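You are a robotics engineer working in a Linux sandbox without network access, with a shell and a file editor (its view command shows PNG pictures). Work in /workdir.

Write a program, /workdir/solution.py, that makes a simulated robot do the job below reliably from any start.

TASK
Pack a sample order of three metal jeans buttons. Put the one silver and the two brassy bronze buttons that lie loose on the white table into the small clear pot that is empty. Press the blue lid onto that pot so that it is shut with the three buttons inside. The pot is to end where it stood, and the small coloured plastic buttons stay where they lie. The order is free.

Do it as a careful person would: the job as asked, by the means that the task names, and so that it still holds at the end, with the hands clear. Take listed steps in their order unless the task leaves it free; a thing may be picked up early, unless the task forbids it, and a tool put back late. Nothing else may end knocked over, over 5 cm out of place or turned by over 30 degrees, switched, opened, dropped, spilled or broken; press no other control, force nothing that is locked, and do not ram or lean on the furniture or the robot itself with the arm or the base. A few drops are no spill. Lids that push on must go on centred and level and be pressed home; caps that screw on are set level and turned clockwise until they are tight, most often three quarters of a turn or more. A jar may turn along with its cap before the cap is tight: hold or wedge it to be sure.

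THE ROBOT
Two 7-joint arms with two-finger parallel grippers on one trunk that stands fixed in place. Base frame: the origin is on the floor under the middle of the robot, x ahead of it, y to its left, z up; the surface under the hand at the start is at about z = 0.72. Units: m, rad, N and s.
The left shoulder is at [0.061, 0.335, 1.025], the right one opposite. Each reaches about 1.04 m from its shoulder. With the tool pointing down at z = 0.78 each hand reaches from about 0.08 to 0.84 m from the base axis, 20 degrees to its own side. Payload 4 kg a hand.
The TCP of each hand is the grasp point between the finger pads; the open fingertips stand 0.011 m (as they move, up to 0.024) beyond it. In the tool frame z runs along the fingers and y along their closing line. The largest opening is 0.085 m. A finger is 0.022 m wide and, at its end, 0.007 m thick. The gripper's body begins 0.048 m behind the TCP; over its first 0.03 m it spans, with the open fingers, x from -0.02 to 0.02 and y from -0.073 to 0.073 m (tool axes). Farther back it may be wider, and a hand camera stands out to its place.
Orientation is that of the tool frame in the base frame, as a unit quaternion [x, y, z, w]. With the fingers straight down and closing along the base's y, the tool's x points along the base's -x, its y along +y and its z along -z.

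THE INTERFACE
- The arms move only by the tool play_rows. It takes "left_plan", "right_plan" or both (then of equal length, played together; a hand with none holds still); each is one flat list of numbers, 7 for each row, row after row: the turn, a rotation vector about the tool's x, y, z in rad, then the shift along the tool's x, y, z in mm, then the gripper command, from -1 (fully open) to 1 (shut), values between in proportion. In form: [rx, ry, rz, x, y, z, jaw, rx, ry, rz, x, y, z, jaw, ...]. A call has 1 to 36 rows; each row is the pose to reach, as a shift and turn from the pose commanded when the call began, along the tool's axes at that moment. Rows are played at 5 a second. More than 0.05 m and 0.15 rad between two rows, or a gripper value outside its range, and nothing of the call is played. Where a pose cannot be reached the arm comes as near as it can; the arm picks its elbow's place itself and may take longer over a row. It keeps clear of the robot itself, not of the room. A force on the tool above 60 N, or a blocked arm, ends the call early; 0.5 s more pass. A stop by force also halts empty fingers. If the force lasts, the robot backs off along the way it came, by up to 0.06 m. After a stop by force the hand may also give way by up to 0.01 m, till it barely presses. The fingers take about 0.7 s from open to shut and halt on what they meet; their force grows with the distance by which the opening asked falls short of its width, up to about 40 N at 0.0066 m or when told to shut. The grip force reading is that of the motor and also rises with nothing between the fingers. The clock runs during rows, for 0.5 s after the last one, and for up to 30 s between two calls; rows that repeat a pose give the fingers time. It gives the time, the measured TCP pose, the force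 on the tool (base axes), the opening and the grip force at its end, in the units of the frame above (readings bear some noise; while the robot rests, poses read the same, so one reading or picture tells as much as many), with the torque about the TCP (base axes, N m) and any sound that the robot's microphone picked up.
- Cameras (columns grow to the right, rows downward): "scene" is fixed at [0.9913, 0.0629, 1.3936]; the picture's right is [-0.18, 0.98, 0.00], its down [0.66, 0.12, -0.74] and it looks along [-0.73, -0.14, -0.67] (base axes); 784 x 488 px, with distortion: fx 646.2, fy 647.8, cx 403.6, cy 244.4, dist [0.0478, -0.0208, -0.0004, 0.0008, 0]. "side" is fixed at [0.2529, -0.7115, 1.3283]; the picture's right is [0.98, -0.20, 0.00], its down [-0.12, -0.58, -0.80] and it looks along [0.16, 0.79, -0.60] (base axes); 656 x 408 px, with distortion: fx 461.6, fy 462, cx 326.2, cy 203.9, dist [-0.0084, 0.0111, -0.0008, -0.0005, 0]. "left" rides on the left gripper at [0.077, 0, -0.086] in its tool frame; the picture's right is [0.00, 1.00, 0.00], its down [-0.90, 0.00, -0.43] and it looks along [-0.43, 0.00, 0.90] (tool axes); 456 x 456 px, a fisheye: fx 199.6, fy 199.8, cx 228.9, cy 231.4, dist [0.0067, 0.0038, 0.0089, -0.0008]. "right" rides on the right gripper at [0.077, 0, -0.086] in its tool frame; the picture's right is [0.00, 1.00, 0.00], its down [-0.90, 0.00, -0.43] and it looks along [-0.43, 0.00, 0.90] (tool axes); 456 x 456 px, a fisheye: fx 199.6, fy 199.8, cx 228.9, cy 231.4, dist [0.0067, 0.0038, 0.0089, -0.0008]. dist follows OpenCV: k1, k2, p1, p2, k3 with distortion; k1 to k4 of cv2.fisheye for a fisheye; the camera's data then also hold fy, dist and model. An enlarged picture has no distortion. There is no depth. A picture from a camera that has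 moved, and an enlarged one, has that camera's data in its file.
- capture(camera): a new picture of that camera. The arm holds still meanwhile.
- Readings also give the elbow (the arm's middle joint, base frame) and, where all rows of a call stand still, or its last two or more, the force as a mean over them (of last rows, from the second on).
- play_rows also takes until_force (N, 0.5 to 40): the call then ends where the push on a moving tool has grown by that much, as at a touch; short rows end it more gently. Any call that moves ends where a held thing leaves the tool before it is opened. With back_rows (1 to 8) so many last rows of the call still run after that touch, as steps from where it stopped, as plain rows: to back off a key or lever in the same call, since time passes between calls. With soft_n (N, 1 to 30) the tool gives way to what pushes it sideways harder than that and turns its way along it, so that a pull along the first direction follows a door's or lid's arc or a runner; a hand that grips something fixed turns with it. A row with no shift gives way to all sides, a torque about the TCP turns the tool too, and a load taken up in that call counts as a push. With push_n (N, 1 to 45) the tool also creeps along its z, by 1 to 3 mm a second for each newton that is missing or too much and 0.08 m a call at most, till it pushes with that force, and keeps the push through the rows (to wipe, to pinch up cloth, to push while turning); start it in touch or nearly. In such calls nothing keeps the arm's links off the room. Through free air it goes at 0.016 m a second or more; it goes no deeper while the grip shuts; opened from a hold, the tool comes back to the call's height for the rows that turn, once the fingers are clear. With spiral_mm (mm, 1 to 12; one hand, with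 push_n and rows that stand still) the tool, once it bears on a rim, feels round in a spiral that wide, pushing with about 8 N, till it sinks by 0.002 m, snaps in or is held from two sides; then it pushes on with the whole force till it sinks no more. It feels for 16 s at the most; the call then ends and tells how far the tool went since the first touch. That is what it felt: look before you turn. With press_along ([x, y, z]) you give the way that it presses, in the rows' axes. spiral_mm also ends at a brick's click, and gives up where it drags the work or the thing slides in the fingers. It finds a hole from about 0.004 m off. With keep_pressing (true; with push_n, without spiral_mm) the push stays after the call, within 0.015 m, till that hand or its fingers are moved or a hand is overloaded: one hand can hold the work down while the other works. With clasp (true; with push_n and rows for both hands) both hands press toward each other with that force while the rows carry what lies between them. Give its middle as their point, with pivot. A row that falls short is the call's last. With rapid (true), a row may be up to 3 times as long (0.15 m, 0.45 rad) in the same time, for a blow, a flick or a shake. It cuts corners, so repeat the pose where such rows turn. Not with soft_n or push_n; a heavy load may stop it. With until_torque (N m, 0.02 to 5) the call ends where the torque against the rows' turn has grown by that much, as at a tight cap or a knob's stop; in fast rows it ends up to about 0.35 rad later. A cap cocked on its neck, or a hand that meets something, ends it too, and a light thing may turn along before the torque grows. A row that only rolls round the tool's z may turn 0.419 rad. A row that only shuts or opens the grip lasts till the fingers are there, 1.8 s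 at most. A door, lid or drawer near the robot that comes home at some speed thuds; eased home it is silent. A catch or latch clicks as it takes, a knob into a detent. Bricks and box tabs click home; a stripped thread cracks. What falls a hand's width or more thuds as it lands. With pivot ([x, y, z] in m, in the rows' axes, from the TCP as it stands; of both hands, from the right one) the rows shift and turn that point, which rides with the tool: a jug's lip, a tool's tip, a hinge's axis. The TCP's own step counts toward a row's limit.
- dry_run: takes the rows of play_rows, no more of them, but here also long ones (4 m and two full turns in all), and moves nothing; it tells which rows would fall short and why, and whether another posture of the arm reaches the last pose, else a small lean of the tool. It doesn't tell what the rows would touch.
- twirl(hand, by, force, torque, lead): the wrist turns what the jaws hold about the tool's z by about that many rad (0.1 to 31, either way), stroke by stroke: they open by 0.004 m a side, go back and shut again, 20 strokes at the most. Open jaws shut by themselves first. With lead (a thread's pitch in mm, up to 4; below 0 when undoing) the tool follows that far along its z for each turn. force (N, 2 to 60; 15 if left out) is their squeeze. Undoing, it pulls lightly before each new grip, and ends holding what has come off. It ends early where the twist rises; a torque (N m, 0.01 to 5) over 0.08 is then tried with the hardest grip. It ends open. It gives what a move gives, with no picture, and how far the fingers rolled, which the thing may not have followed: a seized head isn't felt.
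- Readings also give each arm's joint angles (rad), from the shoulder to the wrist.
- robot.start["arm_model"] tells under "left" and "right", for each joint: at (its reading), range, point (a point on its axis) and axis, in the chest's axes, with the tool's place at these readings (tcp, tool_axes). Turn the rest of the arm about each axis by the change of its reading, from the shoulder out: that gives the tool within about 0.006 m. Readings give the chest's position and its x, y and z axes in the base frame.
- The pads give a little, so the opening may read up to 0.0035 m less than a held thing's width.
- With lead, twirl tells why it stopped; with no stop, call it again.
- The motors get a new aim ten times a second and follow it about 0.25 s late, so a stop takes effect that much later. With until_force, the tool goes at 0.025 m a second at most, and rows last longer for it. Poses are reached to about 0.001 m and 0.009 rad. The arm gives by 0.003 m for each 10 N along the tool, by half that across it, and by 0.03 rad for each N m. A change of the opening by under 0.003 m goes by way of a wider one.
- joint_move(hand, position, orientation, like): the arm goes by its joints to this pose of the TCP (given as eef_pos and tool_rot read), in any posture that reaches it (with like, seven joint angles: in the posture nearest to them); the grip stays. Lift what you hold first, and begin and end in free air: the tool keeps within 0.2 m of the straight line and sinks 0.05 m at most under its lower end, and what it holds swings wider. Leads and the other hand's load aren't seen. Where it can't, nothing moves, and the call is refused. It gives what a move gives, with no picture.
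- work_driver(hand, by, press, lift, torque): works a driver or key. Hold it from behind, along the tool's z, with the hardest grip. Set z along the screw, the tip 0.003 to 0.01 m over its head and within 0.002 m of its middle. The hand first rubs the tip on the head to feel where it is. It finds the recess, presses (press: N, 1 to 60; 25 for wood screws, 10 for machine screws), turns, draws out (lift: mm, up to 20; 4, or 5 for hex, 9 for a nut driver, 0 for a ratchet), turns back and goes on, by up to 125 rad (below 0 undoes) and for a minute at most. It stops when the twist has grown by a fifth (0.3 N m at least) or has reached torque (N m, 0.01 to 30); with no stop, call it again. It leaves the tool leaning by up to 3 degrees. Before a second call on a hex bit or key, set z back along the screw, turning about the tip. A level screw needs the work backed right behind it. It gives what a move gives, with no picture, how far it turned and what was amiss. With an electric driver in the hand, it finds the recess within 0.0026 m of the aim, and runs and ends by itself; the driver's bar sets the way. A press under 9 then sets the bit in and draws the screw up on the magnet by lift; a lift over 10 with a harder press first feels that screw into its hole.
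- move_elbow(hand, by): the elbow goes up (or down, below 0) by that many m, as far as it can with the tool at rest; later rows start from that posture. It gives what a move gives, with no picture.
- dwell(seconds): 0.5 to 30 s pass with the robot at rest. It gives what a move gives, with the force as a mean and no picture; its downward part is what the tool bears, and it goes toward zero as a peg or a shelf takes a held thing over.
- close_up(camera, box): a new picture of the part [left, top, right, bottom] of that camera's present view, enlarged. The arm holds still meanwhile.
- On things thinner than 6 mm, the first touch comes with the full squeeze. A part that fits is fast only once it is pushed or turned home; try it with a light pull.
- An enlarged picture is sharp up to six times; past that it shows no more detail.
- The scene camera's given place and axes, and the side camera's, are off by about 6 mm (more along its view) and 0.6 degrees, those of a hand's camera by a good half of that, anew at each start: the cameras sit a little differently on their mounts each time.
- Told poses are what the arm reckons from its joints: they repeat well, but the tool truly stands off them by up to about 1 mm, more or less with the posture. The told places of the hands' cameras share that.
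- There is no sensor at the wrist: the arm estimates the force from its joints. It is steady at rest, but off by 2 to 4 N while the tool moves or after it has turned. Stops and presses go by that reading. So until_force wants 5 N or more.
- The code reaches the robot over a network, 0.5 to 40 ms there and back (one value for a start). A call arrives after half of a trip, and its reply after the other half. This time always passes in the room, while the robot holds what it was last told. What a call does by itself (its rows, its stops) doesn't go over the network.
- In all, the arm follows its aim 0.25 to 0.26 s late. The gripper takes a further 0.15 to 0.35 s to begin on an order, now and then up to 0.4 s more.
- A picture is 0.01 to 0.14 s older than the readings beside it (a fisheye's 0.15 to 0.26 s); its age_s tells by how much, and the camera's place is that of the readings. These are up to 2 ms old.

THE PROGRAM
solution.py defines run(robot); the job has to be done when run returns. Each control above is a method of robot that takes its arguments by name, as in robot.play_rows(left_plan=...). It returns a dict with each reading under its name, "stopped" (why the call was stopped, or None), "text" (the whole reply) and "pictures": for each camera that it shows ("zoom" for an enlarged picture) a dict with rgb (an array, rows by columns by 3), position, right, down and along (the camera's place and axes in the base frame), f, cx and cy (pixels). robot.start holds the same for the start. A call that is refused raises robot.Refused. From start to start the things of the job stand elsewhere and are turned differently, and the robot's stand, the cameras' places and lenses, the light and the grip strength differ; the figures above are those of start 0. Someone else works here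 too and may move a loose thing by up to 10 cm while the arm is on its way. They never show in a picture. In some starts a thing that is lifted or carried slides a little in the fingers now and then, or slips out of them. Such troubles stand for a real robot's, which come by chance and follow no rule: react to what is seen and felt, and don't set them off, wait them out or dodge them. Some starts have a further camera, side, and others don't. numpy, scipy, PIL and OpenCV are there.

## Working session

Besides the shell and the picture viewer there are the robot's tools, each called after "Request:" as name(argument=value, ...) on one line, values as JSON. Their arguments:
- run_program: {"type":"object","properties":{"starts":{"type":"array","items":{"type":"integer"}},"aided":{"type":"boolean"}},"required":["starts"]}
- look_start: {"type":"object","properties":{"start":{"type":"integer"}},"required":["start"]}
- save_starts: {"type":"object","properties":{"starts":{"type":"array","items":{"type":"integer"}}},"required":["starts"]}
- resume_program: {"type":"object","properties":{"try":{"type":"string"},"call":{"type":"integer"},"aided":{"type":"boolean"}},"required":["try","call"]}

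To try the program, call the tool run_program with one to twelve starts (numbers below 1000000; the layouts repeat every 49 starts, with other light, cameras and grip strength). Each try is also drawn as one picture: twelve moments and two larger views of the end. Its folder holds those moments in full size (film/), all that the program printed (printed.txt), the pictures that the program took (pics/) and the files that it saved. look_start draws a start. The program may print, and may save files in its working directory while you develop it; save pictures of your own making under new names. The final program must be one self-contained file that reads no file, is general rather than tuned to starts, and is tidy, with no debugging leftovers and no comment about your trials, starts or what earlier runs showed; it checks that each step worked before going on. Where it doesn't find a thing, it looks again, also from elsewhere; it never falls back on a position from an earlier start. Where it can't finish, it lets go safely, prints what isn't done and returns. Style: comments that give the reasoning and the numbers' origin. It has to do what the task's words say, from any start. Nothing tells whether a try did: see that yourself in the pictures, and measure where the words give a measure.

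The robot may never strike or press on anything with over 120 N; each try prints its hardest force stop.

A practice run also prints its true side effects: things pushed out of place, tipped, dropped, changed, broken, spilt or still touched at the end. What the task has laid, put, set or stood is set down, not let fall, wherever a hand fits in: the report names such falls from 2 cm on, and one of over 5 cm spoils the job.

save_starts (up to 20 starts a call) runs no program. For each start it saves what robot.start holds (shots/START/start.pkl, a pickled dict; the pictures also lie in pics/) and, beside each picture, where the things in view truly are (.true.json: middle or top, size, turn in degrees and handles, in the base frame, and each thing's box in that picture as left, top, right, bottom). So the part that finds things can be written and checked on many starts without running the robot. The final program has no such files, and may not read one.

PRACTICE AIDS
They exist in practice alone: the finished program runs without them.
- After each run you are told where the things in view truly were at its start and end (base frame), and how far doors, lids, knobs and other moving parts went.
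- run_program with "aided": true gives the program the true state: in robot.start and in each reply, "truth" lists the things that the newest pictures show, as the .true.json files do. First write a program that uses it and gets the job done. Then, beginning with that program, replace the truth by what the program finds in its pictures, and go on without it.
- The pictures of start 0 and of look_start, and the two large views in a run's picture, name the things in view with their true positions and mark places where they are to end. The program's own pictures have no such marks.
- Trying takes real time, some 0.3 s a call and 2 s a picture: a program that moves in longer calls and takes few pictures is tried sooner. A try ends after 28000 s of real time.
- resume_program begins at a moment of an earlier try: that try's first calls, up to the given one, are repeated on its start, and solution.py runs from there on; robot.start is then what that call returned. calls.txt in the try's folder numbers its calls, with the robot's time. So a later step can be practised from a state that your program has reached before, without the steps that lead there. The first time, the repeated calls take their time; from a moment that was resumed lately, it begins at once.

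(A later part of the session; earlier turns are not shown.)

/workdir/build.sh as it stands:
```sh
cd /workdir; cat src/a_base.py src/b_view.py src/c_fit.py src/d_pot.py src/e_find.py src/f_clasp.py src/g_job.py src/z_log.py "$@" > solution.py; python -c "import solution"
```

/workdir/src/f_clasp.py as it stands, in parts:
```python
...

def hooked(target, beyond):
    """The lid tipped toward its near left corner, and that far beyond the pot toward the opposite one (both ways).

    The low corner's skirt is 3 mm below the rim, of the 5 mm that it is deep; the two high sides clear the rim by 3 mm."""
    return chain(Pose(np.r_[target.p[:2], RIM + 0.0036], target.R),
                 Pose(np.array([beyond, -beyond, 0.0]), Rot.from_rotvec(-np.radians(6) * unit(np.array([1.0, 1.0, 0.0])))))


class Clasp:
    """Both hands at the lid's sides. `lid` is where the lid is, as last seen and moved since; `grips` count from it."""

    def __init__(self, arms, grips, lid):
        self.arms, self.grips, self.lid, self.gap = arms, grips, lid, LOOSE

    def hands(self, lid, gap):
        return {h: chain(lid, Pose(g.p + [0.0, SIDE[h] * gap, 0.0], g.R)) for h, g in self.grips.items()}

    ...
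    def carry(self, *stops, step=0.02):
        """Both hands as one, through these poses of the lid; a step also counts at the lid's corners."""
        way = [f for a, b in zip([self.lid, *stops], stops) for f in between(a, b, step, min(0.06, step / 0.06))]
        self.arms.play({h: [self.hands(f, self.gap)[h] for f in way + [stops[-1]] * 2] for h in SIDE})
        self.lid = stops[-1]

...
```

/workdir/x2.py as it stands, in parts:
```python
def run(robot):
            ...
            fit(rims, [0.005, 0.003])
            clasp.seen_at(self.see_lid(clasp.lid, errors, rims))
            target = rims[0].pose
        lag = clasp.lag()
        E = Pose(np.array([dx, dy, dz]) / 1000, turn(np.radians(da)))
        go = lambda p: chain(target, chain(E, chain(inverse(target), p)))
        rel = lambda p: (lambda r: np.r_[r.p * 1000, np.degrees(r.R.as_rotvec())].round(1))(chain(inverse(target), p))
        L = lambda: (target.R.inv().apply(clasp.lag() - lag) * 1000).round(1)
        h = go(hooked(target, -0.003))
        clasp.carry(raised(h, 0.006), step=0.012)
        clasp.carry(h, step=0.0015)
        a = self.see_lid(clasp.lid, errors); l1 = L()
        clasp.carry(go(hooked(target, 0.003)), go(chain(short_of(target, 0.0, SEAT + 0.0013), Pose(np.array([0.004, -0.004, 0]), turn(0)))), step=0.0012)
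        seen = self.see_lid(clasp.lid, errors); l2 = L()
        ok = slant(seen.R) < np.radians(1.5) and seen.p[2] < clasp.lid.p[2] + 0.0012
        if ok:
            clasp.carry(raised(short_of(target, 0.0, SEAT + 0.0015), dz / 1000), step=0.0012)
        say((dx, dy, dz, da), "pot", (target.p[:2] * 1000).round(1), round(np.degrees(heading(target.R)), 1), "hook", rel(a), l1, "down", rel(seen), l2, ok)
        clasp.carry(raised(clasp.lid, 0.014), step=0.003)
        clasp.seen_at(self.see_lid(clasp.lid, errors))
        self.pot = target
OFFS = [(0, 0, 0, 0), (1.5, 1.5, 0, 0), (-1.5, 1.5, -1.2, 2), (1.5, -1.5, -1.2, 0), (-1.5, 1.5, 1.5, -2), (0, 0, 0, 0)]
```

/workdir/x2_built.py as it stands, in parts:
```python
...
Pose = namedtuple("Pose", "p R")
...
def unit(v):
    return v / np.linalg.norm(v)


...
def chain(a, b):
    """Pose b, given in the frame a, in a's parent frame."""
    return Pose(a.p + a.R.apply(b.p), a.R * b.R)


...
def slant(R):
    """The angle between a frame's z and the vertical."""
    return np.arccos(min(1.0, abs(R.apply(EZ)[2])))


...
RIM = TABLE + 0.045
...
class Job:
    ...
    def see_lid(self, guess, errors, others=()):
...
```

Request:
resume_program(try="023_start1", call=130, aided=true)

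```text
start 1: the program crashed; ended at 186 s after 7 calls; force stops 0; side effects: stock pot copper/cap is still touched; picture: runs/024_start1/film.png
truly, at the start (base frame, m): 20 mm jeans button middle [0.338, -0.119, 0.724], turned -58.0 degrees; stock pot middle [0.546, -0.133, 0.742], turned -50.0 degrees; 17 mm bronze jeans button middle [0.441, 0.014, 0.724], turned -55.0 degrees; 17 mm bronze jeans button middle [0.404, -0.247, 0.724], turned -90.0 degrees; pot lid middle [0.52, 0.15, 0.725], turned 90.0 degrees; packing slip middle [0.67, 0.145, 0.72], its own corners [[0.707, 0.093, 0.72], [0.707, 0.197, 0.72], [0.633, 0.197, 0.72], [0.633, 0.093, 0.72]], 100% lying open; marker cap middle [0.665, 0.06, 0.73], turned 80.0 degrees; marker pen middle [0.714, 0.053, 0.729], turned 80.0 degrees; ink pad middle [0.8, 0.145, 0.728], turned 90.0 degrees; 20 mm bronze jeans button middle [0.787, -0.014, 0.727], turned -98.0 degrees; 13 mm shank button middle [0.7, -0.21, 0.723], turned 140.0 degrees; folded cloth middle [0.588, -0.538, 0.722], its own corners [[0.712, -0.656, 0.721], [0.712, -0.413, 0.721], [0.646, -0.412, 0.722], [0.637, -0.664, 0.721]], 61% lying open; sorting pot middle [0.805, -0.025, 0.742], turned 84.0 degrees; 20 mm bronze jeans button middle [0.787, -0.036, 0.727], turned -150.0 degrees; 20 mm bronze jeans button middle [0.805, -0.025, 0.727], turned 104.0 degrees; 20 mm bronze jeans button middle [0.823, -0.014, 0.727], turned 12.0 degrees
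truly, at the end (base frame, m): 20 mm jeans button middle [0.338, -0.119, 0.724], turned -58.0 degrees; stock pot middle [0.551, -0.131, 0.742], turned -51.0 degrees; 17 mm bronze jeans button middle [0.441, 0.014, 0.724], turned -55.0 degrees; 17 mm bronze jeans button middle [0.404, -0.247, 0.724], turned -90.0 degrees; pot lid middle [0.551, -0.131, 0.773], turned 129.0 degrees; 13 mm shank button middle [0.7, -0.21, 0.723], turned 140.0 degrees; marker cap middle [0.665, 0.06, 0.73], turned 80.0 degrees; 20 mm bronze jeans button middle [0.787, -0.036, 0.727], turned -150.0 degrees; marker pen middle [0.714, 0.053, 0.729], turned 80.0 degrees; 20 mm bronze jeans button middle [0.787, -0.014, 0.727], turned -98.0 degrees; sorting pot middle [0.805, -0.025, 0.742], turned 84.0 degrees; 20 mm bronze jeans button middle [0.805, -0.025, 0.727], turned 104.0 degrees; digital scale middle [0.865, -0.2, 0.729], turned 86.0 degrees; packing slip middle [0.67, 0.145, 0.72], its own corners [[0.707, 0.093, 0.72], [0.707, 0.197, 0.72], [0.633, 0.197, 0.72], [0.633, 0.093, 0.72]], 100% lying open; 20 mm bronze jeans button middle [0.823, -0.014, 0.727], turned 12.0 degrees; folded cloth middle [0.588, -0.538, 0.722], its own corners [[0.712, -0.656, 0.721], [0.712, -0.413, 0.721], [0.646, -0.412, 0.722], [0.637, -0.664, 0.721]], 61% lying open
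hook {'centre': [0.547, -0.133, 0.742], 'yaw': -51.0, 'tilt': 0, 'foot_top_z': [0.72, 0.765]} {'centre': [0.542, -0.13, 0.773], 'yaw': 130.0, 'tilt': 6, 'foot_top_z': [0.761, 0.785]} [0. 0. 0.]
0.33 {'centre': [0.547, -0.133, 0.742], 'yaw': -51.0, 'tilt': 0, 'foot_top_z': [0.72, 0.765]} {'centre': [0.545, -0.13, 0.773], 'yaw': 129.0, 'tilt': 6, 'foot_top_z': [0.761, 0.784]} [-0.0068  0.176   0.1444]
0.67 {'centre': [0.548, -0.132, 0.742], 'yaw': -51.0, 'tilt': 0, 'foot_top_z': [0.72, 0.765]} {'centre': [0.548, -0.131, 0.773], 'yaw': 129.0, 'tilt': 6, 'foot_top_z': [0.762, 0.785]} [-0.0211  0.3682  0.4984]
1.0 {'centre': [0.551, -0.131, 0.742], 'yaw': -51.0, 'tilt': 0, 'foot_top_z': [0.72, 0.765]} {'centre': [0.551, -0.131, 0.773], 'yaw': 129.0, 'tilt': 6, 'foot_top_z': [0.761, 0.784]} [0.1872 0.0505 0.2944]
Traceback (most recent call last):
  File "solution.py", line 1217, in run
    bx = p["box"]; robot.close_up(camera="scene", box=[int(x) for x in (bx[0] - 8, bx[1] - 12, bx[2] + 8, bx[3] + 8)])
         ~^^^^^^^
KeyError: 'box'
```

```bash
cd /workdir && python - <<'EOF'
s=open('src/f_clasp.py').read()
i=s.index('def hooked'); j=s.index('class Clasp')
s=s[:i]+'''def hooked(target, ahead, right, degrees):
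    """The lid that far off the pot, tipped toward its near left corner, whose skirt (5 mm deep) is 3.2 mm below the rim."""
    tip = np.radians(degrees)
    return chain(Pose(np.r_[target.p[:2], RIM - 0.0032 + 0.062 * np.sin(tip)], target.R),
                 Pose(np.array([ahead, -right, 0.0]), Rot.from_rotvec(-tip * unit(np.array([1.0, 1.0, 0.0])))))


HOOK = [(-0.003, -0.003, 6), (-0.003, 0.002, 6), (0.002, 0.0025, 6), (0.0025, 0.003, 4), (0.0025, 0.005, 3.5), (0.0045, 0.0055, 3), (0.005, 0.007, 0)]


'''+s[j:]
open('src/f_clasp.py','w').write(s)
s=open('x2.py').read()
s=s.replace("h = go(hooked(target, -0.003))","h = go(hooked(target, *HOOK[0]))")
i=s.index("        clasp.carry(go(hooked(target, 0.003))"); j=s.index("        seen = self.see_lid(clasp.lid, errors); l2")
s=s[:i]+"        clasp.carry(*[go(hooked(target, *k)) for k in HOOK[1:]], step=0.0012)\n"+s[j:]
s=s.replace("a = self.see_lid(clasp.lid, errors); l1 = L()","l1 = L()").replace('"hook", rel(a), l1,','l1,')
s=s.replace("ok = slant(seen.R) < np.radians(1.5) and seen.p[2] < clasp.lid.p[2] + 0.0012","ok = seen.p[2] - dz / 1000 + 0.05 * slant(seen.R) < RIM - 0.001")
s=s[:s.index('OFFS = [')]+"OFFS = [(0, 0, 0, 0), (1.5, 1.5, 0, 0), (-1.5, 1.5, -1.2, 2), (1.5, -1.5, -1.2, 0), (-1.5, 1.5, 1, -2), (0, 0, 0, 0), (-1.5, -1.5, 0, 1), (0, 0, 0, 0)]\n"
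open('x2.py','w').write(s)
EOF
sh build.sh x2.py
```

```text
(no output)
```

Request:
run_program(starts=[21,1])

```text
start 21: the program ran to its end; ended at 309 s after 244 calls; force stops 0; side effects: stock pot copper/cap is still touched; picture: runs/025_start21/film.png
truly, at the start (base frame, m): 20 mm jeans button middle [0.401, -0.293, 0.724], turned -124.0 degrees; stock pot middle [0.675, -0.325, 0.742], turned 55.0 degrees; 17 mm bronze jeans button middle [0.375, -0.138, 0.724], turned -152.0 degrees; 17 mm bronze jeans button middle [0.362, 0.037, 0.724], turned -102.0 degrees; pot lid middle [0.57, 0.1, 0.725], turned 90.0 degrees; folded cloth middle [0.638, -0.588, 0.722], its own corners [[0.762, -0.706, 0.721], [0.762, -0.463, 0.721], [0.696, -0.462, 0.722], [0.687, -0.714, 0.721]], 61% lying open
truly, at the end (base frame, m): 20 mm jeans button middle [0.401, -0.293, 0.724], turned -124.0 degrees; stock pot middle [0.674, -0.324, 0.742], turned 54.0 degrees; 17 mm bronze jeans button middle [0.375, -0.138, 0.724], turned -152.0 degrees; 17 mm bronze jeans button middle [0.362, 0.037, 0.724], turned -102.0 degrees; pot lid middle [0.674, -0.324, 0.779], turned 54.0 degrees; 13 mm shank button middle [0.75, -0.26, 0.723], turned 140.0 degrees; 14 mm shank button middle [0.84, -0.404, 0.723], turned 172.0 degrees; digital scale middle [0.915, -0.25, 0.729], turned 86.0 degrees; folded cloth middle [0.638, -0.588, 0.722], its own corners [[0.762, -0.706, 0.721], [0.762, -0.463, 0.721], [0.696, -0.462, 0.722], [0.687, -0.714, 0.721]], 61% lying open; 20 mm bronze jeans button middle [0.837, -0.085, 0.727], turned -150.0 degrees; sorting pot middle [0.855, -0.075, 0.742], turned 84.0 degrees; 20 mm bronze jeans button middle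 [0.837, -0.064, 0.727], turned -98.0 degrees; 20 mm bronze jeans button middle [0.855, -0.075, 0.727], turned 104.0 degrees; 20 mm bronze jeans button middle [0.873, -0.064, 0.727], turned 12.0 degrees; marker pen middle [0.764, 0.003, 0.729], turned 80.0 degrees; marker cap middle [0.715, 0.01, 0.73], turned 80.0 degrees
[0, 0, 0, 0] pot [ 675.3 -324.8] -35.0 [-0.  -0.4  0.3] down [ 5.2 -7.1 -2.9 -0.9  1.2  0.6] [0.3 0.1 0.7] True
[1.5, 1.5, 0, 0] pot [ 674.8 -324.8] -34.9 [0.1 0.2 0.4] down [ 6.4 -6.3 -2.9  0.   1.9  0.3] [ 0.2 -0.6  0.5] True
[-1.5, 1.5, -1.2, 2] pot [ 674.8 -324.8] -35.2 [-0.2  0.1 -0.2] down [ 4.  -5.3 -4.1 -0.2  0.2  1.8] [0.3 0.4 0.3] True
[1.5, -1.5, -1.2, 0] pot [ 674.7 -325.7] -35.4 [0.  0.4 0.5] down [ 6.5 -8.2 -3.8 -0.6  0.5  0.5] [0.4 0.8 0.8] True
[-1.5, 1.5, 1, -2] pot [ 674.8 -325.7] -35.4 [-0.3 -0.1 -0.7] down [ 2.8 -5.9 -2.7 -0.   1.2 -1.7] [-0.1  0.1 -0.4] True
[0, 0, 0, 0] pot [ 674.7 -325.4] -35.1 [-0.2  0.6  0.1] down [ 4.8 -7.1 -2.9 -0.2  1.6 -0.1] [0.1 0.3 0.4] True
[-1.5, -1.5, 0, 1] pot [ 673.9 -325. ] -35.2 [-0.   0.6  0.3] down [ 3.6 -8.3 -3.  -0.6  0.6  1.3] [0.3 0.6 0.4] True
[0, 0, 0, 0] pot [ 673.9 -324.8] -35.4 [-0.1  0.5 -0.4] down [ 4.8 -7.1 -3.  -0.1  1.5 -0. ] [-0.1  0.2  0.2] True

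start 1: the program ran to its end; ended at 314 s after 246 calls; force stops 0; side effects: stock pot copper/cap is still touched; picture: runs/025_start1/film.png
truly, at the start (base frame, m): 20 mm jeans button middle [0.338, -0.119, 0.724], turned -58.0 degrees; stock pot middle [0.546, -0.133, 0.742], turned -50.0 degrees; 17 mm bronze jeans button middle [0.441, 0.014, 0.724], turned -55.0 degrees; 17 mm bronze jeans button middle [0.404, -0.247, 0.724], turned -90.0 degrees; pot lid middle [0.52, 0.15, 0.725], turned 90.0 degrees; packing slip middle [0.67, 0.145, 0.72], its own corners [[0.707, 0.093, 0.72], [0.707, 0.197, 0.72], [0.633, 0.197, 0.72], [0.633, 0.093, 0.72]], 100% lying open; marker cap middle [0.665, 0.06, 0.73], turned 80.0 degrees; marker pen middle [0.714, 0.053, 0.729], turned 80.0 degrees; ink pad middle [0.8, 0.145, 0.728], turned 90.0 degrees; 20 mm bronze jeans button middle [0.787, -0.014, 0.727], turned -98.0 degrees; 13 mm shank button middle [0.7, -0.21, 0.723], turned 140.0 degrees; folded cloth middle [0.588, -0.538, 0.722], its own corners [[0.712, -0.656, 0.721], [0.712, -0.413, 0.721], [0.646, -0.412, 0.722], [0.637, -0.664, 0.721]], 61% lying open; sorting pot middle [0.805, -0.025, 0.742], turned 84.0 degrees; 20 mm bronze jeans button middle [0.787, -0.036, 0.727], turned -150.0 degrees; 20 mm bronze jeans button middle [0.805, -0.025, 0.727], turned 104.0 degrees; 20 mm bronze jeans button middle [0.823, -0.014, 0.727], turned 12.0 degrees
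truly, at the end (base frame, m): 20 mm jeans button middle [0.338, -0.119, 0.724], turned -58.0 degrees; stock pot middle [0.551, -0.131, 0.742], turned -51.0 degrees; 17 mm bronze jeans button middle [0.441, 0.014, 0.724], turned -55.0 degrees; 17 mm bronze jeans button middle [0.404, -0.247, 0.724], turned -90.0 degrees; pot lid middle [0.551, -0.131, 0.78], turned 129.0 degrees; 13 mm shank button middle [0.7, -0.21, 0.723], turned 140.0 degrees; marker cap middle [0.665, 0.06, 0.73], turned 80.0 degrees; 20 mm bronze jeans button middle [0.787, -0.036, 0.727], turned -150.0 degrees; marker pen middle [0.714, 0.053, 0.729], turned 80.0 degrees; 20 mm bronze jeans button middle [0.787, -0.014, 0.727], turned -98.0 degrees; sorting pot middle [0.805, -0.025, 0.742], turned 84.0 degrees; 20 mm bronze jeans button middle [0.805, -0.025, 0.727], turned 104.0 degrees; digital scale middle [0.865, -0.2, 0.729], turned 86.0 degrees; packing slip middle [0.67, 0.145, 0.72], its own corners [[0.707, 0.093, 0.72], [0.707, 0.197, 0.72], [0.633, 0.197, 0.72], [0.633, 0.093, 0.72]], 100% lying open; 20 mm bronze jeans button middle [0.823, -0.014, 0.727], turned 12.0 degrees; folded cloth middle [0.588, -0.538, 0.722], its own corners [[0.712, -0.656, 0.721], [0.712, -0.413, 0.721], [0.646, -0.412, 0.722], [0.637, -0.664, 0.721]], 61% lying open
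[0, 0, 0, 0] pot [ 547.4 -132.6] 39.9 [0.4 0.2 0.6] down [ 4.5 -7.4 -3.7 -0.   0.3 -0.7] [ 0.2 -0.3  0.2] True
[1.5, 1.5, 0, 0] pot [ 547.6 -132.3] 39.3 [ 0.7 -0.8  0.3] down [ 6.3 -5.8 -3.8  0.1 -0.1  0.3] [ 0.2 -0.5  0.1] True
[-1.5, 1.5, -1.2, 2] pot [ 548.3 -132. ] 39.2 [-0.3 -0.4  0.3] down [ 3.6 -5.6 -4.8 -0.2  0.   1.8] [ 0.3 -0.2  0.3] True
[1.5, -1.5, -1.2, 0] pot [ 548.7 -132.2] 39.2 [-0.1 -0.1  0. ] down [ 6.3 -8.4 -4.7 -0.1  0.3  0.5] [ 0.2 -0.1  0.4] True
[-1.5, 1.5, 1, -2] pot [ 549.3 -132.1] 39.3 [ 0.2 -0.6  0. ] down [ 3.1 -5.9 -2.6  0.3  0.2 -1.9] [ 0.4 -0.4  0. ] True
[0, 0, 0, 0] pot [ 550.1 -132.1] 39.4 [ 0.  -0.1  0.3] down [ 5.  -7.2 -3.8  0.5  0.5 -0.6] [ 0.1 -0.3  0.1] True
[-1.5, -1.5, 0, 1] pot [ 550.8 -131.9] 38.9 [ 0.4 -0.1  0.1] down [ 3.7 -8.7 -3.6  0.2  0.1  1.2] [ 0.6 -0.4  0.1] True
[0, 0, 0, 0] pot [ 551.4 -131.1] 38.8 [ 0.5 -0.7  0.5] down [ 5.2 -7.8 -3.4 -0.5  0.2  0.2] [ 0.6 -0.8  0.5] True
```

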